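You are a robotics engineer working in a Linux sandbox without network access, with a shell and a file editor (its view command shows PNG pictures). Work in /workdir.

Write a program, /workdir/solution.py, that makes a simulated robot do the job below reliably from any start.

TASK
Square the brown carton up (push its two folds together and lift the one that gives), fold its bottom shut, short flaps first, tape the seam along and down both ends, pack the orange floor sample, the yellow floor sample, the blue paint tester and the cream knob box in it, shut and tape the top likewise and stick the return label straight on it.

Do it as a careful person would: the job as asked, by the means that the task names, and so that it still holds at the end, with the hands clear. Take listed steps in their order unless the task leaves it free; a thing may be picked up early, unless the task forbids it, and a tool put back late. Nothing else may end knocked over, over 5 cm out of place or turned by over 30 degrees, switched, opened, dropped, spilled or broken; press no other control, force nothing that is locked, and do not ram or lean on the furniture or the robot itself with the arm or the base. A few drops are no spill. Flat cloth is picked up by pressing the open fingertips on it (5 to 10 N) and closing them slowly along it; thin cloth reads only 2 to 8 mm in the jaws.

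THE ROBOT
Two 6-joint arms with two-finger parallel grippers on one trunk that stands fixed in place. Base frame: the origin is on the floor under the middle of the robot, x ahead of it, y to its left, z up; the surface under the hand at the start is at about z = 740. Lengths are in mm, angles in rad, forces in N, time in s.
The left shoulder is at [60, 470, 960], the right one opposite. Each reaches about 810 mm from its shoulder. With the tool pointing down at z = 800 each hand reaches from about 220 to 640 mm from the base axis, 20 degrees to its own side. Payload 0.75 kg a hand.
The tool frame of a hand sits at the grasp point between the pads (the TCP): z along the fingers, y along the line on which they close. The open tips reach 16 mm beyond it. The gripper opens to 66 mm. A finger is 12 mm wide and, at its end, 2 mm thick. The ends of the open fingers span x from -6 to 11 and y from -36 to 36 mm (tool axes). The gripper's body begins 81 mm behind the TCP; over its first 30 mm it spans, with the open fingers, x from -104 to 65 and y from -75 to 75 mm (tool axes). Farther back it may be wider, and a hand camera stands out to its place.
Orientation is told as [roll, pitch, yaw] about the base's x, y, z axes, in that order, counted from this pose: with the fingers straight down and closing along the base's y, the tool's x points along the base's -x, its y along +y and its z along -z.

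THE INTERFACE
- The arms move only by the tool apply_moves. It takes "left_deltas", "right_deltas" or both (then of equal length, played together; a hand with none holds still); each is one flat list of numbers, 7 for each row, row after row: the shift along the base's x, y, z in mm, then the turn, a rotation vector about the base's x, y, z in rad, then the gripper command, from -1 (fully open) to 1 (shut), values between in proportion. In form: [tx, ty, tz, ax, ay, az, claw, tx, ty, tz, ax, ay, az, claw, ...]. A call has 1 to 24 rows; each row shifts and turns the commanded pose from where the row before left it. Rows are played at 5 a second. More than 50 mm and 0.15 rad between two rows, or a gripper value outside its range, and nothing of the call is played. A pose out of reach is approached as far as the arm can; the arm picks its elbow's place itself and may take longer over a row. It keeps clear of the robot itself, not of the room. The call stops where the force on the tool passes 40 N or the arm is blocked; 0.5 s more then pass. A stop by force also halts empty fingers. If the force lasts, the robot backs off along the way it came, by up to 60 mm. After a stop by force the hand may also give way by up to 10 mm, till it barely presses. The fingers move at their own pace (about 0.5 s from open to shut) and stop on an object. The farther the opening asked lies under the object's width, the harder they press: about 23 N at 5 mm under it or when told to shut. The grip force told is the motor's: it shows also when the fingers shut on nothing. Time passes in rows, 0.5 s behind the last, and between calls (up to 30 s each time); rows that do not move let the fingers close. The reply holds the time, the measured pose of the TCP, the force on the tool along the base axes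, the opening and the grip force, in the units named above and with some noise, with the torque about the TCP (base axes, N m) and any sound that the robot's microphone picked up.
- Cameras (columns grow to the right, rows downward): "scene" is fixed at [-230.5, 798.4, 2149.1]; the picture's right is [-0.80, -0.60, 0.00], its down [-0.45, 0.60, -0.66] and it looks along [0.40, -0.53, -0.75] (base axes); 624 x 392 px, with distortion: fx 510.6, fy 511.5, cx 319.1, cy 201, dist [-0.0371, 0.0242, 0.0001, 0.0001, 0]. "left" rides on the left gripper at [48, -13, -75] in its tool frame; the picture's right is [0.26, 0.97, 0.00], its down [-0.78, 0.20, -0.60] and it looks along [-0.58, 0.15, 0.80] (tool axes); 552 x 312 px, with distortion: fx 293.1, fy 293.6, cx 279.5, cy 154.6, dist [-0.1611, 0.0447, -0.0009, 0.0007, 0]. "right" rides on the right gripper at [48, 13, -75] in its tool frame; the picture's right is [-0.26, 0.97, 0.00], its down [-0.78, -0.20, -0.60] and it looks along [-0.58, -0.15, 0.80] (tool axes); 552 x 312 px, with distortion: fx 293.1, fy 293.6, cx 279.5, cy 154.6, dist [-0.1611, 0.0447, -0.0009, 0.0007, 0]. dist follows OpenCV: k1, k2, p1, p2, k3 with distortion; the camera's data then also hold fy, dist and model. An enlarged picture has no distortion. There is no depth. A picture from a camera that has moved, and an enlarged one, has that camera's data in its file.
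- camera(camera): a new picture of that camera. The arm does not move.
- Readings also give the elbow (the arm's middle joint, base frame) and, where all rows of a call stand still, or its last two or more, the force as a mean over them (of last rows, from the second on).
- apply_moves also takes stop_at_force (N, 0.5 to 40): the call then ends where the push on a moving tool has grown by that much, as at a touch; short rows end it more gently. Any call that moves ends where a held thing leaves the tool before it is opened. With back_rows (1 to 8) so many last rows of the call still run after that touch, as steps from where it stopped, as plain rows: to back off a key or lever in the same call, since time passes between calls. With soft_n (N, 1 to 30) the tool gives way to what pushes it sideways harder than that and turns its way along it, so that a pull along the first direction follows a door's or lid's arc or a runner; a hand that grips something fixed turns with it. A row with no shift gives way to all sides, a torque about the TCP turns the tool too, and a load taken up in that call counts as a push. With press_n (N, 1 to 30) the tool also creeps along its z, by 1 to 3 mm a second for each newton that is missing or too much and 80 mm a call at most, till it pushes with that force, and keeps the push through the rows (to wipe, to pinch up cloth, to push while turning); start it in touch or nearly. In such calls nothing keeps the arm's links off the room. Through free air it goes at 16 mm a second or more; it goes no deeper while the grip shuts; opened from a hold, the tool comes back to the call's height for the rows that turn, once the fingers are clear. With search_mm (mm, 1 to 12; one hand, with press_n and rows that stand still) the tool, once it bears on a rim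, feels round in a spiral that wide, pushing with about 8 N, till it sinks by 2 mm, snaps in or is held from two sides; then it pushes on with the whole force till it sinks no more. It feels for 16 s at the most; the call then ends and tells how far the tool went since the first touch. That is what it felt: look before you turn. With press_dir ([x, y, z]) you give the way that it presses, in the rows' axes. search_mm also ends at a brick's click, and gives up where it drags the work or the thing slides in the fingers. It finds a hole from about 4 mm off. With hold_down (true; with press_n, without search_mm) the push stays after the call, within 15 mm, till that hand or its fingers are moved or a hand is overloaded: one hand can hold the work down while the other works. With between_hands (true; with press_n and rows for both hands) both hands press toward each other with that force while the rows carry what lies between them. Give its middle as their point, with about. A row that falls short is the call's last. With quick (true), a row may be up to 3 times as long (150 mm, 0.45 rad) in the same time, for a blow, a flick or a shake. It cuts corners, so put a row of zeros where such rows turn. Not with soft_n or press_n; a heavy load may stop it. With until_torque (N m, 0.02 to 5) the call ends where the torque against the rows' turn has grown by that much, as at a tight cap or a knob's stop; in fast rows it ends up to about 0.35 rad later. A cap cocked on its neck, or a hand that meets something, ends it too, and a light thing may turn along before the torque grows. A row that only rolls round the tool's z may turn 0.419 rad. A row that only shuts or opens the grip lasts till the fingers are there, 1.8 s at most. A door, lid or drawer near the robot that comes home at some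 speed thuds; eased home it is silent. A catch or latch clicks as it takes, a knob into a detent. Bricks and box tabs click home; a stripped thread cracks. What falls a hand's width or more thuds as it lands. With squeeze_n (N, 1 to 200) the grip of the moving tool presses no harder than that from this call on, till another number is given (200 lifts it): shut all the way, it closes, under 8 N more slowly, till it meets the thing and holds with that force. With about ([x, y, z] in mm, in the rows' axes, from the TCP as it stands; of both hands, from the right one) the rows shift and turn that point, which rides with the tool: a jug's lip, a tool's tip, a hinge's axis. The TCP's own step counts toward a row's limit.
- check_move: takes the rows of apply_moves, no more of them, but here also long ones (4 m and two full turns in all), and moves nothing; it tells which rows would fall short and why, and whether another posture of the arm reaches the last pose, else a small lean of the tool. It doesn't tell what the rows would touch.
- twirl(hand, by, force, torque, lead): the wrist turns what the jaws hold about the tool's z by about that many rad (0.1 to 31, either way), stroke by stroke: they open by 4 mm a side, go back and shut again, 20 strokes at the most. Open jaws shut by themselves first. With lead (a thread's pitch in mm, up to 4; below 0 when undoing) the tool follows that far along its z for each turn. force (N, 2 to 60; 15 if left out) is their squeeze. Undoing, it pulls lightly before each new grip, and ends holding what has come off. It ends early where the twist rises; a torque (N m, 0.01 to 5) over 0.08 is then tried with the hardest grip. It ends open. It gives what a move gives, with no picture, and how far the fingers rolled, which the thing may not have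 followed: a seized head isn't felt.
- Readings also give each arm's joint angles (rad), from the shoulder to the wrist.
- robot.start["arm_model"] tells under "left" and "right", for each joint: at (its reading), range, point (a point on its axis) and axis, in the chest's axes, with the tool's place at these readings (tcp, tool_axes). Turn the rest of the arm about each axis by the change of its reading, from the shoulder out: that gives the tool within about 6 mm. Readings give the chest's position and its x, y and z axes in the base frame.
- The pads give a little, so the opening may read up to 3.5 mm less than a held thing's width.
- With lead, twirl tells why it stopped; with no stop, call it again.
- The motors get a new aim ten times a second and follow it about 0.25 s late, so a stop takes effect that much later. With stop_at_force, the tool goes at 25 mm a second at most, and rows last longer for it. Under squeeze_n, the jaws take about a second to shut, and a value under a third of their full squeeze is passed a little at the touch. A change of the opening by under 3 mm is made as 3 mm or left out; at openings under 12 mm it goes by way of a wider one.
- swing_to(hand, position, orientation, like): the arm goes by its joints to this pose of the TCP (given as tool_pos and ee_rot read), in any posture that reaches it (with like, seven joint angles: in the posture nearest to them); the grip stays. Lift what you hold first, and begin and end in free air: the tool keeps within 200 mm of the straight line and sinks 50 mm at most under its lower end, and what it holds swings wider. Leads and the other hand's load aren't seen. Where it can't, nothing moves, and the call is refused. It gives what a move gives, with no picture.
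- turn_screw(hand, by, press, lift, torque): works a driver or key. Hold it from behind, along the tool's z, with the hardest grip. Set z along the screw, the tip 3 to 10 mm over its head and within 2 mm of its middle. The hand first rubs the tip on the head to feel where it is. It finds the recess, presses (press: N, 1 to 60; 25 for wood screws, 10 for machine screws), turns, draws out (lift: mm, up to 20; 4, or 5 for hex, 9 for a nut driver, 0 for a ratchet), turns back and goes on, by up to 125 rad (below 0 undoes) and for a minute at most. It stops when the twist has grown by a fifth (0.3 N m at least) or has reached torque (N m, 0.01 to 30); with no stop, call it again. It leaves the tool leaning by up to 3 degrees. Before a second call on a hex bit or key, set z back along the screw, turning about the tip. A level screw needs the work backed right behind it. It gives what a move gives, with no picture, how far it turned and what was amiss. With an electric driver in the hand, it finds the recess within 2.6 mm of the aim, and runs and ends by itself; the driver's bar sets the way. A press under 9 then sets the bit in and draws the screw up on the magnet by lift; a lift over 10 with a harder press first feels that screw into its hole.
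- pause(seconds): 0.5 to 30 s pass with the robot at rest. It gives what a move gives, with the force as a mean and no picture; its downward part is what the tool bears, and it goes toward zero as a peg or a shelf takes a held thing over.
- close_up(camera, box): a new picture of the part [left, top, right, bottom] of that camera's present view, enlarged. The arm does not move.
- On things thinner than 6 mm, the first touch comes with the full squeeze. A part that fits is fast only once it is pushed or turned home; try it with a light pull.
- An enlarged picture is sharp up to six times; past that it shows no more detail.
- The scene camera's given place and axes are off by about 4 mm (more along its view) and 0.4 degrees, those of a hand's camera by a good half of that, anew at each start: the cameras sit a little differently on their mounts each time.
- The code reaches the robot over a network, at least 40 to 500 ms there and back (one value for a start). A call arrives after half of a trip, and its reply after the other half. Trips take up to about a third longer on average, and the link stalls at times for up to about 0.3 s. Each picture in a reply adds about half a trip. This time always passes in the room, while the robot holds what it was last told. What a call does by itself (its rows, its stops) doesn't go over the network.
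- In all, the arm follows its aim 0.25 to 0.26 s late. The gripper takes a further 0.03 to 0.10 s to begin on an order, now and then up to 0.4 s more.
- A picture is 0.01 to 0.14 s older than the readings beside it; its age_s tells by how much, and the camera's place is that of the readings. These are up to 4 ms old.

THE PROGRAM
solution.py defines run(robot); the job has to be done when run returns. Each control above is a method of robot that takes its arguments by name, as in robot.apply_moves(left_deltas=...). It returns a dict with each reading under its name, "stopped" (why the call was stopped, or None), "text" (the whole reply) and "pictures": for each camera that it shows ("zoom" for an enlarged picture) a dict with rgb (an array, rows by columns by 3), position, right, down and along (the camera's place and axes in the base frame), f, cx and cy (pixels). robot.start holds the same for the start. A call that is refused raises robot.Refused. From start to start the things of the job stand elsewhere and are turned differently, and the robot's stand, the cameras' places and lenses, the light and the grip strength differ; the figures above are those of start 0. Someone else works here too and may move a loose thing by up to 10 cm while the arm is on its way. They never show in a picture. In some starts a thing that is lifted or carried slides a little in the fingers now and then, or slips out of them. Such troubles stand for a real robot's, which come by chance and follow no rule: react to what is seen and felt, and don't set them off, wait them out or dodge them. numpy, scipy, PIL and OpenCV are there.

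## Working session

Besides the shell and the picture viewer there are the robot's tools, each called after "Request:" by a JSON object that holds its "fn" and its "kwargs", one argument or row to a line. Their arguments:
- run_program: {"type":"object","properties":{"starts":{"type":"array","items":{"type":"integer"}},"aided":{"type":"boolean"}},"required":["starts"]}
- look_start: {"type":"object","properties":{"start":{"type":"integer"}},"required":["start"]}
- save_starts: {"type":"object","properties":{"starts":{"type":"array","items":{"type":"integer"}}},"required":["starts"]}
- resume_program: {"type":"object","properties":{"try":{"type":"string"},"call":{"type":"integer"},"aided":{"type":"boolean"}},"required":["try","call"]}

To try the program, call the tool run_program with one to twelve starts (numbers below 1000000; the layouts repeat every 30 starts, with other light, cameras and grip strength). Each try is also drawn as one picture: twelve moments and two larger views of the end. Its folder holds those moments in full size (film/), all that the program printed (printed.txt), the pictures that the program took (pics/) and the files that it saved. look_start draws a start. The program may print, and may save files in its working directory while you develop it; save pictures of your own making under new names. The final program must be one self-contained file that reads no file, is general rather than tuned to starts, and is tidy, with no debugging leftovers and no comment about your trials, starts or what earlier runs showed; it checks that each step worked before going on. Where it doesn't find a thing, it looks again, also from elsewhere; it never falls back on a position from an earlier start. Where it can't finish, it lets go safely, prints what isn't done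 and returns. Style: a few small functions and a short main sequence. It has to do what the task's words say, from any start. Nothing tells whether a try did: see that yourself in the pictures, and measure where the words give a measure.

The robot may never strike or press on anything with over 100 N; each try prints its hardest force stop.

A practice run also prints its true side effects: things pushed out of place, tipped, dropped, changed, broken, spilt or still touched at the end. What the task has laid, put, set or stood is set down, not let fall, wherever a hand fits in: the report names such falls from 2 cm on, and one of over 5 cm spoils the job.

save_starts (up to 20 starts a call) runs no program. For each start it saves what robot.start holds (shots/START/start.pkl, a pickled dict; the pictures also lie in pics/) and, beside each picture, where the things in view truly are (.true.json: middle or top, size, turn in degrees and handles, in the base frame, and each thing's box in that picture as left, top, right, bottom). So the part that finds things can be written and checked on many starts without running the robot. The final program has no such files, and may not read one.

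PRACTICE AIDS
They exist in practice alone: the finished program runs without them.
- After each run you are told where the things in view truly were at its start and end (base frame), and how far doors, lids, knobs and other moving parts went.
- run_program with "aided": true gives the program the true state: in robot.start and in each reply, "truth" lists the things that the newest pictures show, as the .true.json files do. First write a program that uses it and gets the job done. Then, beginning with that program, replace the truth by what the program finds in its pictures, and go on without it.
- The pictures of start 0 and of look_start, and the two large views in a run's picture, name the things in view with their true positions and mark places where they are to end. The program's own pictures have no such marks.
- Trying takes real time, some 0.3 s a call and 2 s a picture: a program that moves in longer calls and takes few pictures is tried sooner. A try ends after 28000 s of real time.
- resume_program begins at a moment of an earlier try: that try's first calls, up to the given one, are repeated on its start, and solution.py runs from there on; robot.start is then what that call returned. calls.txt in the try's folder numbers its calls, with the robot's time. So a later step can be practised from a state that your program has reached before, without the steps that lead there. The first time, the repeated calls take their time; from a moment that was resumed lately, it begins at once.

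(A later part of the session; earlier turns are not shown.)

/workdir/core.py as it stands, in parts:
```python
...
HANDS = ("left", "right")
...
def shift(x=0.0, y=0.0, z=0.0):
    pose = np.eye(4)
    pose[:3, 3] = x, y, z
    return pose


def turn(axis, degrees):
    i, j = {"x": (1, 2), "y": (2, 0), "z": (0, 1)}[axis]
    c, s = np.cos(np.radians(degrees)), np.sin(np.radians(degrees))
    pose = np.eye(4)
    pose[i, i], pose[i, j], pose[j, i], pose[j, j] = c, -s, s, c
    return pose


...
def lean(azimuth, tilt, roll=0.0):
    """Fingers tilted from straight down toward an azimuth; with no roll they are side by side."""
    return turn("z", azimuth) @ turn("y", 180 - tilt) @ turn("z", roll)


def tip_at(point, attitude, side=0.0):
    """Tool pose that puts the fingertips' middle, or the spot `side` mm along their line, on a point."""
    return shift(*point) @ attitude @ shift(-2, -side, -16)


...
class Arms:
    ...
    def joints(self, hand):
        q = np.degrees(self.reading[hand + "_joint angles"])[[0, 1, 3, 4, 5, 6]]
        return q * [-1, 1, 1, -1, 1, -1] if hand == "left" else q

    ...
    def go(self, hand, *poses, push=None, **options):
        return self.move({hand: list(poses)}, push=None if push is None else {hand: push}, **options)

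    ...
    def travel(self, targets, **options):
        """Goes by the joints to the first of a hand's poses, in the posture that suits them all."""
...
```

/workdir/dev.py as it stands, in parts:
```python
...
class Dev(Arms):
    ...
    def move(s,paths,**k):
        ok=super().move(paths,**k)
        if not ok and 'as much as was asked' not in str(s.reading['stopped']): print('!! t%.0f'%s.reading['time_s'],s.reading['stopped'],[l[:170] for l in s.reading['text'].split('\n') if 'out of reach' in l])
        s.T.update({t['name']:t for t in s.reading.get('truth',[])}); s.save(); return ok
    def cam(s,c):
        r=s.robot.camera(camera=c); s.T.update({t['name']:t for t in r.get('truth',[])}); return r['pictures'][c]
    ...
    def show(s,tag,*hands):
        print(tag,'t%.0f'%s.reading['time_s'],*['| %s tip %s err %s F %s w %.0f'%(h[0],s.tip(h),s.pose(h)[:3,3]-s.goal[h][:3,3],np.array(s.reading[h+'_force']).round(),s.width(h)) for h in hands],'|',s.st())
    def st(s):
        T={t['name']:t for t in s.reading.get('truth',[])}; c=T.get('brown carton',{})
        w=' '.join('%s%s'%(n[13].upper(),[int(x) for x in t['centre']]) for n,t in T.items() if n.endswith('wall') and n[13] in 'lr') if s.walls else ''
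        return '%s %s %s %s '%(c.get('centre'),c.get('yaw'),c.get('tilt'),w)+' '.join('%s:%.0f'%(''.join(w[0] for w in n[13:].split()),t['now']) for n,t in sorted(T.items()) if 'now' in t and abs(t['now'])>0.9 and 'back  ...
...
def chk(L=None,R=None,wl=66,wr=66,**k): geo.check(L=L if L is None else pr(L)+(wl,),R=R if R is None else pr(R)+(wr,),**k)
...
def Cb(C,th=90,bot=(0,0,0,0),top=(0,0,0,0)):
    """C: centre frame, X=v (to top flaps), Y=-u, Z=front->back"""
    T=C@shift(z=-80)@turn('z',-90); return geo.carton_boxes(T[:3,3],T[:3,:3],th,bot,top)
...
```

Request:
{"fn": "resume_program", "kwargs": {
  "try": "034_start20",
  "call": 52,
  "aided": true
}}

```text
start 20: the program ran to its end; ended at 130 s after 17 calls; force stops 0; side effects: sample carton right is still touched; sample carton back is still touched; picture: runs/043_start20/film.png
truly, at the start (base frame, mm): brown carton middle [428.0, 70.0, 742.0], turned -90.0 degrees; orange floor sample middle [304.0, 298.0, 750.0], turned 29.0 degrees; brown carton inside top [383.0, 70.0, 823.0], turned -90.0 degrees; yellow floor sample middle [416.0, 275.0, 750.0], turned -92.0 degrees; blue paint tester middle [637.0, 248.0, 760.0], turned 18.0 degrees; cream knob box middle [484.0, 366.0, 759.0], turned -83.0 degrees; return label middle [648.0, -200.0, 815.0], turned -90.0 degrees; brown carton back bottom flap middle [337.0, -90.0, 751.0], turned to 0.0 degrees (shut 90.0, open 0.0); brown carton front bottom flap middle [337.0, 70.0, 742.0], turned to 0.0 degrees (shut 90.0, open 0.0); brown carton back wall middle [428.0, -90.0, 751.0], turned to 178.0 degrees (shut 90.0, open 0.0); brown carton left bottom flap middle [341.0, 100.0, 748.0], turned to 0.0 degrees (shut 90.0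, open 0.0); brown carton left wall middle [428.0, 100.0, 748.0], turned to 2.0 degrees (shut 90.0, open 0.0); brown carton left top flap middle [515.0, 100.0, 748.0], turned to 0.0 degrees (shut 90.0, open 0.0); brown carton back top flap middle [519.0, -90.0, 751.0], turned to 0.0 degrees (shut 90.0, open 0.0); brown carton front top flap middle [519.0, 70.0, 742.0], turned to 0.0 degrees (shut 90.0, open 0.0); red tape gun middle [452.0, -318.0, 769.0], turned 5.0 degrees
truly, at the end (base frame, mm): brown carton middle [454.0, 108.0, 789.0], turned -98.0 degrees; orange floor sample middle [304.0, 298.0, 750.0], turned 29.0 degrees; yellow floor sample middle [417.0, 281.0, 750.0], turned -95.0 degrees; blue paint tester middle [637.0, 248.0, 760.0], turned 18.0 degrees; cream knob box middle [484.0, 366.0, 759.0], turned -83.0 degrees; brown carton right wall middle [438.0, -6.0, 917.0], turned to 53.9 degrees (shut 90.0, open 0.0); brown carton back wall middle [450.0, 81.0, 950.0], turned to 126.1 degrees (shut 90.0, open 0.0); brown carton right bottom flap middle [351.0, 4.0, 916.0], turned to -4.0 degrees (shut 90.0, open 0.0); brown carton right top flap middle [524.0, -18.0, 917.0], turned to 0.4 degrees (shut 90.0, open 0.0); brown carton back bottom flap middle [369.0, 103.0, 972.0], turned to -36.4 degrees (shut 90.0, open 0.0); brown carton left wall middle [466.0, 194.0, 822.0], turned to 53.9 degrees (shut 90.0, open 0.0); brown carton back top flap middle [540.0, 68.0, 950.0], turned to -0.1 degrees (shut 90.0, open 0.0); brown carton left bottom flap middle [380.0, 209.0, 823.0], turned to -2.9 degrees (shut 90.0, open 0.0); brown carton left top flap middle [553.0, 182.0, 822.0], turned to -0.2 degrees (shut 90.0, open 0.0); brown carton front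 bottom flap middle [363.0, 121.0, 789.0], turned to 0.3 degrees (shut 90.0, open 0.0); label feeder middle [674.0, -200.0, 777.0], turned -90.0 degrees
truly, parts that move: brown carton back bottom flap turns from 90 (shut) to 0 (open) degrees: 0 at the start, -36.4 to 0 on the way, -36.4 at the end; brown carton front bottom flap turns from 90 (shut) to 0 (open) degrees: 0 at the start, 0 to 0.3 on the way, 0.3 at the end; brown carton back wall turns from 90 (shut) to 0 (open) degrees: 178 at the start, 87.7 to 178 on the way, 126.1 at the end; brown carton left bottom flap turns from 90 (shut) to 0 (open) degrees: 0 at the start, -2.9 to 0 on the way, -2.9 at the end; brown carton left wall turns from 90 (shut) to 0 (open) degrees: 2 at the start, 2 to 92.3 on the way, 53.9 at the end; brown carton left top flap turns from 90 (shut) to 0 (open) degrees: 0 at the start, -0.2 to 0 on the way, -0.2 at the end; brown carton back top flap turns from 90 (shut) to 0 (open) degrees: 0 at the start, -0.1 to 0 on the way, -0.1 at the end; brown carton front top flap turns from 90 (shut) to 0 (open) degrees: 0 at the start, 0 to 0 on the way, 0 at the end
 rbf:-4 rw:91
push 6 t116 | l tip [471.4 178.9 886.2] err [ 2.2  1.9 -2.8] F [-1.  8. -1.] w 0 | r tip [472.9 -49.4 889.5] err [ 3.7 -0.4  0.4] F [-4. -9.  2.] w 0 | [469.0, 64.0, 742.0] -91.0 0 L[470, 178, 824] R[467, -46, 824] bbf:-36 lbf:-3 lw:91 rbf:-4 rw:91
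back t118 | l tip [451.2 179.  890. ] err [2.1 2.  0.9] F [ 7.  4. -3.] w 0 | r tip [451.3 -49.2 884.3] err [ 2.3 -0.2 -4.7] F [ 7. -3. -4.] w 0 | [469.0, 65.0, 742.0] -91.0 0 R[467, -46, 824] L[471, 178, 824] bbf:-36 lbf:-3 lw:91 rbf:-4 rw:91
fwd t120 | l tip [470.6 178.8 891.8] err [1.3 1.8 2.7] F [-5.  7.  1.] w 0 | r tip [469.7 -49.1 890.7] err [ 0.7 -0.1  1.6] F [ -5. -10.   2.] w 0 | [469.0, 66.0, 742.0] -92.0 0 R[466, -45, 824] L[472, 178, 824] bbf:-36 lbf:-3 lw:91 rbf:-4 rw:91
push 12 t121 | l tip [471.1 178.7 891.5] err [1.9 1.7 2.4] F [-3. 13. -0.] w 0 | r tip [470.1 -49.1 890.5] err [ 1.1 -0.1  1.4] F [ -6. -15.   1.] w 0 | [470.0, 66.0, 742.0] -92.0 0 R[466, -45, 824] L[473, 178, 824] bbf:-36 lbf:-3 lw:90 rbf:-4 rw:90
back t122 | l tip [452.5 179.2 891.6] err [3.3 2.3 2.4] F [ 7.  9. -4.] w 0 | r tip [451.4 -48.3 886.5] err [ 2.4  0.7 -2.6] F [ 6. -7. -4.] w 0 | [470.0, 68.0, 742.0] -93.0 0 R[465, -44, 824] L[475, 179, 824] bbf:-36 lbf:-3 lw:90 rbf:-4 rw:90
fwd t124 | l tip [472.6 179.3 893.7] err [3.3 2.4 4.5] F [-4. 13.  2.] w 0 | r tip [469.3 -47.9 891.7] err [0.2 1.1 2.6] F [ -7. -16.   2.] w 0 | [470.0, 70.0, 742.0] -93.0 0 R[464, -43, 824] L[476, 181, 824] bbf:-36 lbf:-3 lw:90 rbf:-4 rw:90
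push 18 t125 | l tip [473.3 179.2 894.1] err [4.  2.3 4.9] F [-6. 20.  2.] w 0 | r tip [469.2 -47.5 891.4] err [0.2 1.5 2.2] F [ -6. -21.   0.] w 0 | [470.0, 70.0, 742.0] -93.0 0 R[464, -42, 824] L[476, 181, 824] bbf:-36 lbf:-3 lw:90 rbf:-4 rw:90
back t127 | l tip [426.7 141.  896.2] err [-21.4 -35.8   6.7] F [ 6. -0. -4.] w 0 | r tip [414.3 -13.3 894.2] err [-33.5  35.6   4.8] F [ 6.  3. -4.] w 0 | [451.0, 109.0, 793.0] -100.0 28 R[429, -20, 919] L[463, 175, 817] bbf:-36 lbf:-3 lw:38 rbf:-4 rw:38
fwd t128 | l tip [445.8 140.5 897.8] err [-22.4 -36.2   8.2] F [-6.  2.  2.] w 0 | r tip [433.  -11.1 898.9] err [-34.9  37.7   9.4] F [-6. -5.  1.] w 0 | [452.0, 111.0, 796.0] -100.0 30 R[431, -15, 925] L[463, 177, 817] bbf:-36 lbf:-3 lw:37 rbf:-4 rw:37
up t130 | l tip [446.2 140.3 924.8] err [-21.9 -36.5   5.3] F [ 0.  1. -3.] w 0 | r tip [433.4 -11.7 922.2] err [-34.4  37.2   2.8] F [-0. -2. -4.] w 0 | [454.0, 108.0, 790.0] -98.0 26 R[437, -6, 918] L[466, 194, 822] bbf:-36 lbf:-3 lw:53 rbf:-4 rw:53
```

```bash
cd /workdir; cat > solution.py <<'E'
import sys
sys.path.insert(0,'/workdir')
from dev import *
SG={'left':1,'right':-1}
def run(robot):
    a=Dev(robot); a.cam('scene'); print(a.st())
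    C=shift(469,64,823)
    def P(h,y,z=66,x=0,t=65): return C@tip_at([x,SG[h]*y,z],lean(-SG[h]*90,t))
    a.move({h:[shift(z=60)@a.goal[h]] for h in HANDS})
    for h in HANDS: a.opening[h]=0
    a.travel({h:[P(h,110,130,0,30),P(h,113)] for h in HANDS})
    a.move({h:[P(h,100,95,0,30)] for h in HANDS})
    R='right';L='left'
    a.go(R,P(R,100,83,0,30),step=4,free=False); a.go(R,P(R,100,83,0,30),push=[0,0,-6],free=False); a.show('R on top',R)
    a.go(R,P(R,100,83,-15,30),step=5,free=False); a.show('R back',R)
    a.go(R,P(R,100,83,0,30),step=5,free=False); a.show('R fwd',R)
    a.go(L,P(L,100,83,0,30),step=4,free=False); a.go(L,P(L,100,83,0,30),push=[0,0,-6],free=False); a.show('L on top',L)
    a.move({h:[P(h,100,83,-20,30)] for h in HANDS},step=5,free=False); a.show('both back',*HANDS)
    a.move({h:[P(h,100,83,0,30)] for h in HANDS},step=5,free=False); a.show('both fwd',*HANDS)
    a.go(L,P(L,100,83,0,30),push=[0,0,-16],free=False)
    a.go(R,P(R,100,110,0,30),push=[0,0,0]); a.go(R,P(R,150,110),P(R,150,-50),P(R,122,-50))
    a.go(R,P(R,113,-50),step=4,free=False); a.go(R,P(R,113,-50),push=[0,7,0],free=False); a.show('R side',R)
    a.go(R,P(R,113,-50,-25),step=5,free=False); a.show('R back',R)
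    a.go(R,P(R,113,-50,25),step=25,free=False); a.show('R fwd',R)
    a.go(R,P(R,113,-25,25),step=5,free=False); a.show('R up',R)
E
python3 - <<'E'
import sys; sys.path.insert(0,'/workdir')
from dev import *
SG={'left':1,'right':-1}
C=shift(469,64,823)
def P(h,y,z=66,x=0,t=65): return C@tip_at([x,SG[h]*y,z],lean(-SG[h]*90,t))
chk(L=P('left',100,83,0,30),R=P('right',113,-50),wl=0,wr=0,things=Cb(C,90,(0,0,-36,0)))
chk(L=P('left',100,83,0,30),R=P('right',110,130,0,30),wl=0,wr=0,things=Cb(C,90,(0,0,-36,0)))
E
```

```text
 l d=474 q=[-26.  24.  88. -32.  58.  79.] [] r d=477 q=[  29.   52.   87.   95.   53. -135.] [(9, 'cam', 'table'), (13, 'f+1_2', 'right'), (13, 'f-1_2', 'right')] LR []
 l d=474 q=[-26.  24.  88. -32.  58.  79.] [] r d=549 q=[ 38.  35.  61.  25.  67. -59.] [] LR []
```

Request:
{"fn": "resume_program", "kwargs": {
  "try": "034_start20",
  "call": 52,
  "aided": true
}}

```text
start 20: the program ran to its end; ended at 133 s after 20 calls; force stops 0; side effects: sample carton right is still touched; sample carton back is still touched; picture: runs/044_start20/film.png
truly, at the start (base frame, mm): brown carton middle [428.0, 70.0, 742.0], turned -90.0 degrees; orange floor sample middle [304.0, 298.0, 750.0], turned 29.0 degrees; brown carton inside top [383.0, 70.0, 823.0], turned -90.0 degrees; yellow floor sample middle [416.0, 275.0, 750.0], turned -92.0 degrees; blue paint tester middle [637.0, 248.0, 760.0], turned 18.0 degrees; cream knob box middle [484.0, 366.0, 759.0], turned -83.0 degrees; return label middle [648.0, -200.0, 815.0], turned -90.0 degrees; brown carton back bottom flap middle [337.0, -90.0, 751.0], turned to 0.0 degrees (shut 90.0, open 0.0); brown carton front bottom flap middle [337.0, 70.0, 742.0], turned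 to 0.0 degrees (shut 90.0, open 0.0); brown carton back wall middle [428.0, -90.0, 751.0], turned to 178.0 degrees (shut 90.0, open 0.0); brown carton left bottom flap middle [341.0, 100.0, 748.0], turned to 0.0 degrees (shut 90.0, open 0.0); brown carton left wall middle [428.0, 100.0, 748.0], turned to 2.0 degrees (shut 90.0, open 0.0); brown carton left top flap middle [515.0, 100.0, 748.0], turned to 0.0 degrees (shut 90.0, open 0.0); brown carton back top flap middle [519.0, -90.0, 751.0], turned to 0.0 degrees (shut 90.0, open 0.0); brown carton front top flap middle [519.0, 70.0, 742.0], turned to 0.0 degrees (shut 90.0, open 0.0); red tape gun middle [452.0, -318.0, 769.0], turned 5.0 degrees
truly, at the end (base frame, mm): brown carton middle [468.0, 65.0, 742.0], turned -90.0 degrees; orange floor sample middle [304.0, 298.0, 750.0], turned 29.0 degrees; brown carton inside top [423.0, 65.0, 823.0], turned -90.0 degrees; yellow floor sample middle [416.0, 275.0, 750.0], turned -92.0 degrees; blue paint tester middle [637.0, 248.0, 760.0], turned 18.0 degrees; cream knob box middle [484.0, 366.0, 759.0], turned -83.0 degrees; return label middle [648.0, -200.0, 815.0], turned -90.0 degrees; brown carton right wall middle [468.0, -43.0, 824.0], turned to 93.1 degrees (shut 90.0, open 0.0); brown carton right top flap middle [555.0, -42.0, 823.0], turned to 0.4 degrees (shut 90.0, open 0.0); brown carton back wall middle [468.0, 74.0, 905.0], turned to 86.9 degrees (shut 90.0, open 0.0); brown carton left wall middle [467.0, 181.0, 823.0], turned to 93.1 degrees (shut 90.0, open 0.0); brown carton right bottom flap middle [381.0, -46.0, 824.0], turned to -4.0 degrees (shut 90.0, open 0.0); brown carton back bottom flap middle [384.0, 74.0, 929.0], turned to -36.4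 degrees (shut 90.0, open 0.0); brown carton left bottom flap middle [380.0, 183.0, 823.0], turned to -3.0 degrees (shut 90.0, open 0.0); brown carton left top flap middle [555.0, 182.0, 823.0], turned to -0.2 degrees (shut 90.0, open 0.0); brown carton back top flap middle [559.0, 74.0, 905.0], turned to -0.1 degrees (shut 90.0, open 0.0)
truly, parts that move: brown carton back bottom flap turns from 90 (shut) to 0 (open) degrees: 0 at the start, -36.4 to 0 on the way, -36.4 at the end; brown carton front bottom flap turns from 90 (shut) to 0 (open) degrees: 0 at the start, 0 to 0.3 on the way, 0.3 at the end; brown carton back wall turns from 90 (shut) to 0 (open) degrees: 178 at the start, 85.1 to 178 on the way, 86.9 at the end; brown carton left bottom flap turns from 90 (shut) to 0 (open) degrees: 0 at the start, -3 to 0 on the way, -3 at the end; brown carton left wall turns from 90 (shut) to 0 (open) degrees: 2 at the start, 2 to 94.9 on the way, 93.1 at the end; brown carton left top flap turns from 90 (shut) to 0 (open) degrees: 0 at the start, -0.2 to 0 on the way, -0.2 at the end; brown carton back top flap turns from 90 (shut) to 0 (open) degrees: 0 at the start, -0.1 to 0 on the way, -0.1 at the end; brown carton front top flap turns from 90 (shut) to 0 (open) degrees: 0 at the start, 0 to 0 on the way, 0 at the end
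NO RESUME MATCH 60.199999999999974
[469.0, 64.0, 742.0] -90.0 0  bbf:-36 lbf:-3 lw:92 rbf:-4 rw:92
R on top t112 | r tip [468.1 -34.3 908.8] err [-0.9  1.7  2.7] F [-2. -2. 12.] w 0 | [469.0, 64.0, 742.0] -90.0 0  bbf:-36 lbf:-3 lw:93 rbf:-4 rw:93
R back t113 | r tip [465.4 -43.6 909.6] err [11.  -7.6  3.6] F [ 9.  4. 10.] w 0 | [469.0, 64.0, 742.0] -90.0 1  bbf:-36 lbf:-3 lw:89 rbf:-4 rw:89
R fwd t114 | r tip [467.9 -35.1 908.7] err [-1.1  1.   2.7] F [-7. -3.  9.] w 0 | [469.0, 64.0, 742.0] -90.0 0  bbf:-36 lbf:-3 lw:93 rbf:-4 rw:93
L on top t117 | l tip [468.2 163.1 908.1] err [-0.8 -0.8  2. ] F [ 0.  1. 15.] w 0 | [469.0, 64.0, 742.0] -90.0 0  bbf:-36 lbf:-3 lw:92 rbf:-4 rw:92
both back t119 | l tip [456.1 170.2 910.5] err [6.8 6.2 4.4] F [ 8. -2.  8.] w 0 | r tip [448.  -39.6 895.2] err [ -0.8  -3.2 -10.7] F [5. 4. 0.] w 0 | [467.0, 64.0, 744.0] -90.0 3  bbf:-36 lbf:-3 lw:95 rbf:-4 rw:95
both fwd t120 | l tip [466.7 163.8 908.8] err [-2.2 -0.2  2.7] F [-9.  4. 12.] w 0 | r tip [471.7 -46.  892.6] err [  2.9  -9.4 -13.2] F [-8. -8. -1.] w 0 | [467.0, 64.0, 742.0] -90.0 1  bbf:-36 lbf:-3 lw:92 rbf:-4 rw:92
R side t129 | r tip [475.9 -50.5 774. ] err [ 6.7 -1.5  0.9] F [-4. -9.  3.] w 0 | [467.0, 64.0, 742.0] -90.0 0  bbf:-36 lbf:-3 lw:93 rbf:-4 rw:93
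R back t130 | r tip [448.  -50.6 769.9] err [ 4.  -1.6 -3.1] F [ 6. -3. -6.] w 0 | [467.0, 65.0, 742.0] -90.0 0  bbf:-36 lbf:-3 lw:93 rbf:-4 rw:93
R fwd t132 | r tip [498.9 -50.  773.2] err [ 4.8 -1.   0.1] F [-7. -9.  4.] w 0 | [467.0, 65.0, 742.0] -90.0 0  bbf:-36 lbf:-3 lw:93 rbf:-4 rw:93
R up t133 | r tip [497.1 -48.9 791.1] err [ 3.1  0.1 -7. ] F [ 7. -0. -5.] w 0 | [468.0, 65.0, 742.0] -90.0 0  bbf:-36 lbf:-3 lw:93 rbf:-4 rw:93
```

```bash
cd /workdir; cat > solution.py <<'E'
import sys
sys.path.insert(0,'/workdir')
from dev import *
SG={'left':1,'right':-1}
def run(robot):
    a=Dev(robot); a.cam('scene'); print(a.st())
    C=shift(467,65,823)
    def P(h,y,z=66,x=0,t=65,r=0): return C@tip_at([x,SG[h]*y,z],lean(-SG[h]*90,t,r))
    R='right';L='left'
    def probe(tag,y,z,x,t=65,r=0,f=7):
        a.go(R,P(R,y+12,z,x,t,r),push=[0,0,0]); a.go(R,P(R,y,z,x,t,r),step=4,free=False); a.go(R,P(R,y,z,x,t,r),push=[0,f,0],free=False); a.show(tag,R)
        a.go(R,P(R,y,z+20,x,t,r),step=5,free=False); a.show('  up',R)
        a.go(R,P(R,y,z-15,x,t,r),step=5,free=False); a.show('  dn',R)
        a.go(R,P(R,y+25,z-15,x,t,r),push=[0,0,0])
    a.go(R,P(R,140,-25,25),push=[0,0,0])
    probe('wall t65',113,-20,0)
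    probe('flap t65',113,-20,-66,f=6)
    probe('wall t90',113,0,0,t=90)
    probe('wall t110',113,40,0,t=105)
    probe('wall t35',113,0,0,t=35)
E
```

```text
(no output)
```

Request:
{"fn": "resume_program", "kwargs": {
  "try": "044_start20",
  "call": 72,
  "aided": true
}}

```text
start 20: the program ran to its end; ended at 180 s after 32 calls; force stops 0; side effects: sample carton back is still touched; picture: runs/045_start20/film.png
truly, at the start (base frame, mm): brown carton middle [428.0, 70.0, 742.0], turned -90.0 degrees; orange floor sample middle [304.0, 298.0, 750.0], turned 29.0 degrees; brown carton inside top [383.0, 70.0, 823.0], turned -90.0 degrees; yellow floor sample middle [416.0, 275.0, 750.0], turned -92.0 degrees; blue paint tester middle [637.0, 248.0, 760.0], turned 18.0 degrees; cream knob box middle [484.0, 366.0, 759.0], turned -83.0 degrees; return label middle [648.0, -200.0, 815.0], turned -90.0 degrees; brown carton back bottom flap middle [337.0, -90.0, 751.0], turned to 0.0 degrees (shut 90.0, open 0.0); brown carton front bottom flap middle [337.0, 70.0, 742.0], turned to 0.0 degrees (shut 90.0, open 0.0); brown carton back wall middle [428.0, -90.0, 751.0], turned to 178.0 degrees (shut 90.0, open 0.0); brown carton left bottom flap middle [341.0, 100.0, 748.0], turned to 0.0 degrees (shut 90.0, open 0.0); brown carton left wall middle [428.0, 100.0, 748.0], turned to 2.0 degrees (shut 90.0, open 0.0); brown carton left top flap middle [515.0, 100.0, 748.0], turned to 0.0 degrees (shut 90.0, open 0.0); brown carton back top flap middle [519.0, -90.0, 751.0], turned to 0.0 degrees (shut 90.0, open 0.0); brown carton front top flap middle [519.0, 70.0, 742.0], turned to 0.0 degrees (shut 90.0, open 0.0); red tape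 gun middle [452.0, -318.0, 769.0], turned 5.0 degrees
truly, at the end (base frame, mm): brown carton middle [469.0, 66.0, 742.0], turned -92.0 degrees; orange floor sample middle [304.0, 298.0, 750.0], turned 29.0 degrees; brown carton inside top [425.0, 68.0, 823.0], turned -92.0 degrees; yellow floor sample middle [416.0, 275.0, 750.0], turned -92.0 degrees; blue paint tester middle [637.0, 248.0, 760.0], turned 18.0 degrees; cream knob box middle [484.0, 366.0, 759.0], turned -83.0 degrees; return label middle [648.0, -200.0, 815.0], turned -90.0 degrees; brown carton right wall middle [466.0, -38.0, 823.0], turned to 95.5 degrees (shut 90.0, open 0.0); brown carton right top flap middle [553.0, -40.0, 823.0], turned to 0.4 degrees (shut 90.0, open 0.0); brown carton right bottom flap middle [378.0, -36.0, 823.0], turned to -2.1 degrees (shut 90.0, open 0.0); brown carton back wall middle [470.0, 82.0, 905.0], turned to 84.5 degrees (shut 90.0, open 0.0); brown carton left wall middle [473.0, 186.0, 823.0], turned to 95.5 degrees (shut 90.0, open 0.0); brown carton back bottom flap middle [386.0, 85.0, 929.0], turned to -36.3 degrees (shut 90.0, open 0.0); brown carton left bottom flap middle [386.0, 191.0, 823.0], turned to -3.0 degrees (shut 90.0, open 0.0); brown carton left top flap middle [560.0, 183.0, 823.0], turned to -0.2 degrees (shut 90.0, open 0.0); brown carton back top flap middle [561.0, 79.0, 905.0], turned to -0.1 degrees (shut 90.0, open 0.0)
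truly, parts that move: brown carton back bottom flap turns from 90 (shut) to 0 (open) degrees: 0 at the start, -36.4 to 0 on the way, -36.3 at the end; brown carton front bottom flap turns from 90 (shut) to 0 (open) degrees: 0 at the start, 0 to 1.3 on the way, 1.3 at the end; brown carton back wall turns from 90 (shut) to 0 (open) degrees: 178 at the start, 83.6 to 178 on the way, 84.5 at the end; brown carton left bottom flap turns from 90 (shut) to 0 (open) degrees: 0 at the start, -3 to 0 on the way, -3 at the end; brown carton left wall turns from 90 (shut) to 0 (open) degrees: 2 at the start, 2 to 96.4 on the way, 95.5 at the end; brown carton left top flap turns from 90 (shut) to 0 (open) degrees: 0 at the start, -0.2 to 0 on the way, -0.2 at the end; brown carton back top flap turns from 90 (shut) to 0 (open) degrees: 0 at the start, -0.1 to 0 on the way, -0.1 at the end; brown carton front top flap turns from 90 (shut) to 0 (open) degrees: 0 at the start, 0 to 0 on the way, 0 at the end
[468.0, 65.0, 742.0] -90.0 0  bbf:-36 lbf:-3 lw:93 rbf:-4 rw:93
wall t65 t138 | r tip [470.8 -47.6 809.8] err [3.5 0.4 6.7] F [-5. -9.  3.] w 0 | [468.0, 65.0, 742.0] -90.0 0  bbf:-36 lbf:-3 lw:93 rbf:-4 rw:93
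  up t140 | r tip [469.2 -46.5 824.2] err [2.  1.5 1.1] F [ 7. -2. -4.] w 0 | [468.0, 65.0, 742.0] -90.0 0  bbf:-36 lbf:-3 lw:94 rbf:-4 rw:94
  dn t142 | r tip [469.6 -47.6 796.9] err [2.4 0.3 8.7] F [-5. -9.  4.] w 0 | [468.0, 65.0, 742.0] -90.0 0  bbf:-36 lbf:-3 lw:94 rbf:-4 rw:94
flap t65 t147 | r tip [402.9 -46.8 806.5] err [1.8 1.2 3.4] F [ 1. -5.  2.] w 0 | [468.0, 65.0, 742.0] -90.0 0  bbf:-36 fbf:1 lbf:-3 lw:94 rw:94
  up t148 | r tip [399.1 -45.4 822.8] err [-1.8  2.6 -0.3] F [ 5. -2. -5.] w 0 | [468.0, 65.0, 742.0] -90.0 0  bbf:-36 fbf:1 lbf:-3 lw:94 rw:94
  dn t151 | r tip [398.  -45.5 791.9] err [-2.9  2.5  3.7] F [-5. -9.  4.] w 0 | [468.0, 65.0, 742.0] -91.0 0  bbf:-36 fbf:1 lbf:-3 lw:94 rbf:3 rw:94
wall t90 t156 | r tip [464.8 -43.7 823.2] err [-2.   4.3  0.1] F [-4. -7.  4.] w 0 | [468.0, 65.0, 742.0] -91.0 0  bbf:-36 lbf:-3 lw:94 rbf:-2 rw:94
  up t157 | r tip [460.6 -42.9 832.6] err [ -6.1   5.1 -10.3] F [ 6. -1. -9.] w 0 | [467.0, 66.0, 744.0] -91.0 1  bbf:-36 lbf:-3 lw:93 rbf:-2 rw:93
  dn t159 | r tip [464.  -41.5 822.3] err [-2.7  6.5 13.8] F [ -9. -14.  13.] w 0 | [468.0, 66.0, 742.0] -91.0 0  bbf:-36 lbf:-3 lw:96 rbf:-2 rw:96
wall t110 t164 | r tip [457.1 -40.6 850.2] err [ -9.6   7.4 -12.6] F [-6. -9.  4.] w 0 | [469.0, 66.0, 742.0] -91.0 0  bbf:-36 lbf:-3 lw:95 rbf:-2 rw:95
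  up t166 | r tip [455.8 -39.9 860.4] err [-11.    8.1 -22.2] F [ 7. -2. -8.] w 0 | [468.0, 66.0, 746.0] -91.0 2  bbf:-36 lbf:-3 lw:93 rbf:-2 rw:93
  dn t168 | r tip [456.6 -38.5 846.9] err [-10.    9.6  -1.3] F [-4. -8.  9.] w 0 | [469.0, 66.0, 742.0] -92.0 0  bbf:-36 lbf:-3 lw:96 rbf:-2 rw:96
wall t35 t175 | r tip [464.8 -43.1 826.3] err [-2.1  4.8  3.2] F [ -6. -10.   2.] w 0 | [469.0, 66.0, 742.0] -92.0 0  bbf:-36 lbf:-3 lw:95 rbf:-2 rw:95
  up t176 | r tip [463.4 -41.  840.9] err [-3.4  6.9 -2.2] F [-0. -4. -3.] w 0 | [469.0, 66.0, 742.0] -92.0 0  bbf:-36 lbf:-3 lw:95 rbf:-2 rw:95
  dn t178 | r tip [465.2 -43.6 813.4] err [-1.8  4.2  5.3] F [ 1. -6.  3.] w 0 | [469.0, 66.0, 742.0] -92.0 0  bbf:-36 lbf:-3 lw:96 rbf:-2 rw:96
```

```bash
cd /workdir
cat > solution.py <<'E'
import sys
sys.path.insert(0,'/workdir')
from dev import *
SG={'left':1,'right':-1}
def Cs(s): return shift(469*(1-s)+400*s,64*(1-s)-40*s,823+s*47.5+48*np.sin(np.pi*s)**0.6)@turn('y',90*s)
H=lambda h,C,d=0: C@tip_at([0,SG[h]*(113+d),15],turn('y',-55)@lean(-90*SG[h],60,180))
def run(robot):
    a=Dev(robot)
    a.opening={'left':66,'right':66}
    a.go('left',shift(y=20,z=100)@a.goal['left']); a.go('right',shift(y=-100,z=40)@a.goal['right'])
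    S=np.linspace(0,1,13)
    a.travel({h:[shift(z=110)@H(h,Cs(0),70)]+[H(h,Cs(s)) for s in S] for h in HANDS}); print(a.joints('left'),a.joints('right'))
    a.move({h:[H(h,Cs(0),50),H(h,Cs(0),12)] for h in HANDS}); a.move({h:[H(h,Cs(0),8)] for h in HANDS}); a.show('near',*HANDS)
    P={h:[0,-7*SG[h],0] for h in HANDS}
    a.move({h:[H(h,Cs(0),0)] for h in HANDS},step=3,free=False); a.move({h:[H(h,Cs(0),0)] for h in HANDS},push=P,free=False); a.show('squeeze',*HANDS)
    for part in (S[1:3],S[3:8],S[8:]):
        a.move({h:[H(h,Cs(s)) for s in part] for h in HANDS},step=12,free=False); a.show(part[-1],*HANDS)
    a.move({h:[shift(z=-4)@H(h,Cs(1))] for h in HANDS},step=2,free=False); a.show('down',*HANDS)
    a.move({h:[shift(z=-4)@H(h,Cs(1))] for h in HANDS},push={h:[0,0,0] for h in HANDS},free=False)
    a.move({h:[H(h,Cs(1),50)] for h in HANDS},step=10); a.show('free',*HANDS); a.cam('scene')
E
python3 - <<'E'
import sys; sys.path.insert(0,'/workdir')
from solution import *
for s in (0,.25,.5,.75,1): chk(L=H('left',Cs(s)),R=H('right',Cs(s)),things=Cb(Cs(s),90,(0,0,-36,0)),lim=25)
E
```

```text
 l d=344 q=[ -18.   34.  122. -125.   58.   39.] [(11, 'f+1_2', 'left'), (11, 'f+1_2', 'left_b'), (11, 'f-1_2', 'left')] r d=402 q=[ 36.  40. 108. 140.  46. -38.] [(11, 'f+1_2', 'right'), (11, 'f-1_2', 'right'), (11, 'f-1_2', 'right_b')] LR []
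 l d=365 q=[ -21.   24.  117. -103.   47.   -6.] [(11, 'f+1_2', 'left'), (11, 'f+1_2', 'left_b'), (11, 'f-1_2', 'left')] r d=399 q=[ 31.  28. 109. 109.  39.   9.] [(11, 'f+1_2', 'right'), (11, 'f-1_2', 'right'), (11, 'f-1_2', 'right_b')] LR []
 l d=402 q=[-23.  24. 108. -84.  50. -47.] [(11, 'f+1_2', 'left'), (11, 'f+1_2', 'left_b'), (11, 'f-1_2', 'left')] r d=412 q=[ 26.  25. 106.  84.  48.  48.] [(11, 'f+1_2', 'right'), (11, 'f-1_2', 'right'), (11, 'f-1_2', 'right_b')] LR []
 l d=437 q=[-25.  29.  99. -75.  59. -75.] [(11, 'f+1_2', 'left'), (11, 'f+1_2', 'left_b'), (11, 'f-1_2', 'left')] r d=426 q=[ 21.  28. 102.  74.  61.  73.] [(11, 'f+1_2', 'right'), (11, 'f-1_2', 'right'), (11, 'f-1_2', 'right_b')] LR []
 l d=466 q=[-27.  40.  91. -76.  68. -93.] [(11, 'f+1_2', 'left'), (11, 'f+1_2', 'left_b'), (11, 'f-1_2', 'left')] r d=435 q=[17. 36. 99. 72. 74. 86.] [(11, 'f+1_2', 'right'), (11, 'f-1_2', 'right'), (11, 'f-1_2', 'right_b')] LR []
```

Request:
{"fn": "resume_program", "kwargs": {
  "try": "034_start20",
  "call": 52,
  "aided": true
}}

```text
start 20: the program ran to its end; ended at 132 s after 15 calls; force stops 2, the hardest at 43 N; side effects: sample carton back is still touched; picture: runs/046_start20/film.png
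truly, at the start (base frame, mm): brown carton middle [428.0, 70.0, 742.0], turned -90.0 degrees; orange floor sample middle [304.0, 298.0, 750.0], turned 29.0 degrees; brown carton inside top [383.0, 70.0, 823.0], turned -90.0 degrees; yellow floor sample middle [416.0, 275.0, 750.0], turned -92.0 degrees; blue paint tester middle [637.0, 248.0, 760.0], turned 18.0 degrees; cream knob box middle [484.0, 366.0, 759.0], turned -83.0 degrees; return label middle [648.0, -200.0, 815.0], turned -90.0 degrees; brown carton back bottom flap middle [337.0, -90.0, 751.0], turned to 0.0 degrees (shut 90.0, open 0.0); brown carton front bottom flap middle [337.0, 70.0, 742.0], turned to 0.0 degrees (shut 90.0, open 0.0); brown carton back wall middle [428.0, -90.0, 751.0], turned to 178.0 degrees (shut 90.0, open 0.0); brown carton left bottom flap middle [341.0, 100.0, 748.0], turned to 0.0 degrees (shut 90.0, open 0.0); brown carton left wall middle [428.0, 100.0, 748.0], turned to 2.0 degrees (shut 90.0, open 0.0); brown carton left top flap middle [515.0, 100.0, 748.0], turned to 0.0 degrees (shut 90.0, open 0.0); brown carton back top flap middle [519.0, -90.0, 751.0], turned to 0.0 degrees (shut 90.0, open 0.0); brown carton front top flap middle [519.0, 70.0, 742.0], turned to 0.0 degrees (shut 90.0, open 0.0); red tape gun middle [452.0, -318.0, 769.0], turned 5.0 degrees
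truly, at the end (base frame, mm): brown carton middle [448.0, 9.0, 752.0], turned -96.0 degrees; orange floor sample middle [304.0, 298.0, 750.0], turned 29.0 degrees; brown carton inside top [403.0, 6.0, 834.0], turned -96.0 degrees; yellow floor sample middle [416.0, 275.0, 750.0], turned -92.0 degrees; blue paint tester middle [637.0, 248.0, 760.0], turned 18.0 degrees; cream knob box middle [484.0, 366.0, 759.0], turned -83.0 degrees; return label middle [648.0, -200.0, 815.0], turned -90.0 degrees; brown carton right wall middle [429.0, -164.0, 792.0], turned to 43.4 degrees (shut 90.0, open 0.0); brown carton back wall middle [435.0, -116.0, 855.0], turned to 136.6 degrees (shut 90.0, open 0.0); brown carton left wall middle [453.0, 57.0, 815.0], turned to 43.4 degrees (shut 90.0, open 0.0); brown carton left bottom flap middle [367.0, 67.0, 818.0], turned to -3.0 degrees (shut 90.0, open 0.0); brown carton back bottom flap middle [352.0, -109.0, 879.0], turned to -36.2 degrees (shut 90.0, open 0.0); brown carton right bottom flap middle [342.0, -156.0, 790.0], turned to -3.4 degrees (shut 90.0, open 0.0); brown carton back top flap middle [526.0, -126.0, 854.0], turned to -0.1 degrees (shut 90.0, open 0.0); red tape gun middle [452.0, -318.0, 769.0], turned 5.0 degrees; brown carton left top flap middle [540.0, 47.0, 815.0], turned to -0.2 degrees (shut 90.0, open 0.0)
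truly, parts that move: brown carton back bottom flap turns from 90 (shut) to 0 (open) degrees: 0 at the start, -36.4 to 0 on the way, -36.2 at the end; brown carton front bottom flap turns from 90 (shut) to 0 (open) degrees: 0 at the start, 0 to 0.3 on the way, 0.3 at the end; brown carton back wall turns from 90 (shut) to 0 (open) degrees: 178 at the start, 57.8 to 178 on the way, 136.6 at the end; brown carton left bottom flap turns from 90 (shut) to 0 (open) degrees: 0 at the start, -3 to 0 on the way, -3 at the end; brown carton left wall turns from 90 (shut) to 0 (open) degrees: 2 at the start, 2 to 122.2 on the way, 43.4 at the end; brown carton left top flap turns from 90 (shut) to 0 (open) degrees: 0 at the start, -0.2 to 0 on the way, -0.2 at the end; brown carton back top flap turns from 90 (shut) to 0 (open) degrees: 0 at the start, -0.1 to 0 on the way, -0.1 at the end; brown carton front top flap turns from 90 (shut) to 0 (open) degrees: 0 at the start, 0 to 0 on the way, 0 at the end
NO RESUME MATCH 60.09999999999995
[  -6.4   14.4  125.1 -101.9   55.9   15.6] [ 26.5  18.9 116.1 116.4  42.7 -15.8]
near t117 | l tip [470.1 186.3 837.8] err [ 1.   1.2 -0.2] F [-5.  2.  3.] w 66 | r tip [472.  -58.3 837.8] err [ 2.9 -1.2 -0.2] F [-5. -3.  3.] w 66 | [469.0, 64.0, 742.0] -90.0 0  bbf:-36 lbf:-3 lw:92 rbf:-4 rw:92
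squeeze t120 | l tip [471.9 180.5 837.3] err [ 2.9  3.4 -0.6] F [-2. 10.  2.] w 66 | r tip [473.3 -52.2 838. ] err [ 4.2 -3.1 -0.1] F [ -3. -12.   4.] w 66 | [472.0, 65.0, 742.0] -90.0 0  bbf:-36 lbf:-3 lw:91 rbf:-4 rw:91
0.16666666666666666 t121 | l tip [454.  149.1 876.9] err [ -6.9 -10.4  -0.2] F [-1.  3. -4.] w 66 | r tip [449.9 -51.6 876.9] err [-11.1  14.6  -0.3] F [ 4.  1. -5.] w 66 | [467.0, 38.0, 788.0] -95.0 25  bbf:-36 lbf:-3 lw:122 rbf:-4 rw:122
0.5833333333333333 t124 | l tip [434.2 106.6 908.8] err [-6.2 -9.7  1.9] F [-7.  4.  0.] w 66 | r tip [431.6 -95.9 908. ] err [-8.8 13.7  1. ] F [-5. -4.  0.] w 66 | [440.0, -19.0, 781.0] -92.0 20  bbf:-36 lbf:-3 lw:120 rbf:-4 rw:120
1.0 t126 | l tip [412.8  68.3 874.4] err [-2.4 -4.7  3.9] F [-5.  7.  1.] w 66 | r tip [ 427.2 -135.9  925.4] err [11.4 16.6 53.8] F [-9. -6. 36.] w 64 | [437.0, -40.0, 742.0] -90.0 0  bbf:-36 lbf:-3 lw:87 rbf:-4 rw:87
!! t128 stopped in row 3 (right hand): the force on the tool passed its limit at 40 N (the readings are from after the stop); the commanded pose is now the measured one []
down t128 | l tip [415.   69.1 870.3] err [0. 0. 0.] F [-1.  1. -0.] w 66 | r tip [ 427.9 -135.7  926.9] err [0. 0. 0.] F [-2. -1.  3.] w 65 | [437.0, -40.0, 742.0] -90.0 1  bbf:-36 lbf:-3 lw:87 rbf:-4 rw:87
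!! t129 stopped in row 3 (right hand): the force on the tool passed its limit at 43 N (the readings are from after the stop); the commanded pose is now the measured one []
free t131 | l tip [413.9 122.8 869.7] err [-1.1 -0.2 -0.8] F [ 5. -2. -4.] w 66 | r tip [ 413.4 -203.   871.2] err [-1.6 -0.   0.8] F [1. 0. 2.] w 66 | [448.0, 9.0, 752.0] -96.0 5  bbf:-36 lbf:-3 lw:44 rbf:-3 rw:44
```

```bash
cd /workdir; cat > solution.py <<'E'
import sys
sys.path.insert(0,'/workdir')
from dev import *
SG={'left':1,'right':-1}
def Cs(s): return shift(469*(1-s)+400*s,64*(1-s)-60*s,823+s*47.5+48*np.sin(np.pi*s)**0.6)@turn('y',90*s)
def H(h,C,phi=3,d=0): return C@shift(-47,SG[h]*111.5)@turn('z',-SG[h]*phi)@shift(-52-d,0,12)@lean(0,76)
ph=lambda h,s: 3+s*(17 if h=='left' else 0)
def run(robot):
    a=Dev(robot)
    a.opening={'left':44,'right':44}
    a.go('left',shift(y=20,z=100)@a.goal['left']); a.go('right',shift(y=-100,z=40)@a.goal['right'])
    S=np.linspace(0,1,13)
    a.travel({h:[shift(z=50)@H(h,Cs(0),3,60)]+[H(h,Cs(s),ph(h,s)) for s in S] for h in HANDS}); print(a.joints('left'),a.joints('right'))
    a.move({h:[H(h,Cs(0),3,55),H(h,Cs(0))] for h in HANDS}); a.move({h:[H(h,Cs(0))] for h in HANDS}); a.show('near',*HANDS)
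    a.opening={'left':0,'right':0}; a.move({h:[H(h,Cs(0))] for h in HANDS},wait=3,free=False); a.show('pinch',*HANDS)
    for part in (S[1:3],S[3:8],S[8:]):
        a.move({h:[H(h,Cs(s),ph(h,s)) for s in part] for h in HANDS},step=12,free=False); a.show(part[-1],*HANDS)
    a.move({h:[shift(z=-2)@H(h,Cs(1),ph(h,1))] for h in HANDS},step=2,free=False); a.show('down',*HANDS)
    a.opening={'left':44,'right':44}; a.move({h:[a.goal[h]] for h in HANDS},wait=3,free=False)
    a.move({h:[H(h,Cs(1),ph(h,1),60)] for h in HANDS},step=20); a.show('free',*HANDS); a.cam('scene')
E
python3 - <<'E'
import sys; sys.path.insert(0,'/workdir')
from solution import *
chk(L=H('left',Cs(0),3,55),R=H('right',Cs(0),3,55),things=Cb(Cs(0),90,(0,0,-36,0)),lim=25)
for s in (0,.25,.5,.75,1): chk(L=H('left',Cs(s),ph('left',s)),R=H('right',Cs(s)),wl=44,wr=44,things=Cb(Cs(s),90,(0,-3,-36,-ph('left',s))),lim=25)
chk(L=H('left',Cs(1),20,60),R=H('right',Cs(1),3,60))
E
```

```text
 l d=296 q=[ -78.   34.  133.  102.   73. -167.] [(11, 'body', 'platform')] r d=418 q=[ 81.  44. 104. -92.  72. 146.] [(11, 'body', 'platform')] LR []
 l d=314 q=[ -68.   35.  129.  111.   70. -164.] [(20, 'f+1_2', 'left_b'), (20, 'f+1_3', 'left_b'), (20, 'f+1_4', 'left_b')] r d=433 q=[ 74.  45. 100. -97.  68. 144.] [(20, 'f-1_2', 'right_b'), (20, 'f-1_3', 'right_b'), (20, 'f-1_4', 'right_b')] LR []
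 l d=339 q=[ -64.   10.  123.   80.   42. -120.] [(20, 'f+1_2', 'left_b'), (20, 'f+1_3', 'left_b'), (20, 'f+1_4', 'left_b')] r d=413 q=[ 69.  21. 105. -69.  52. 112.] [(20, 'f-1_2', 'right_b'), (20, 'f-1_3', 'right_b'), (20, 'f-1_4', 'right_b')] LR []
 l d=416 q=[-55.   7. 105.  26.  44. -64.] [(20, 'f+1_2', 'left_b'), (20, 'f+1_3', 'left_b'), (20, 'f+1_4', 'left_b')] r d=446 q=[ 59.  12.  96. -30.  55.  71.] [(20, 'f-1_2', 'right_b'), (20, 'f-1_3', 'right_b'), (20, 'f-1_4', 'right_b')] LR []
 l d=495 q=[-46.  17.  82.  -5.  65. -40.] [(20, 'f+1_2', 'left_b'), (20, 'f+1_3', 'left_b'), (20, 'f+1_4', 'left_b')] r d=494 q=[46. 16. 82. -4. 74. 46.] [(20, 'f-1_2', 'right_b'), (20, 'f-1_3', 'right_b'), (20, 'f-1_4', 'right_b')] LR []
 l d=555 q=[-40.  35.  59. -24.  85. -35.] [(20, 'f+1_2', 'left_b'), (20, 'f+1_3', 'left_b'), (20, 'f+1_4', 'left_b')] r d=532 q=[36. 28. 68. 10. 93. 35.] [(20, 'f-1_2', 'right_b'), (20, 'f-1_3', 'right_b'), (20, 'f-1_4', 'right_b')] LR []
 l d=565 q=[-38.  32.  54. -24.  93. -37.] [] r d=556 q=[ 35.  27.  58.  11. 104.  37.] [] LR []
```

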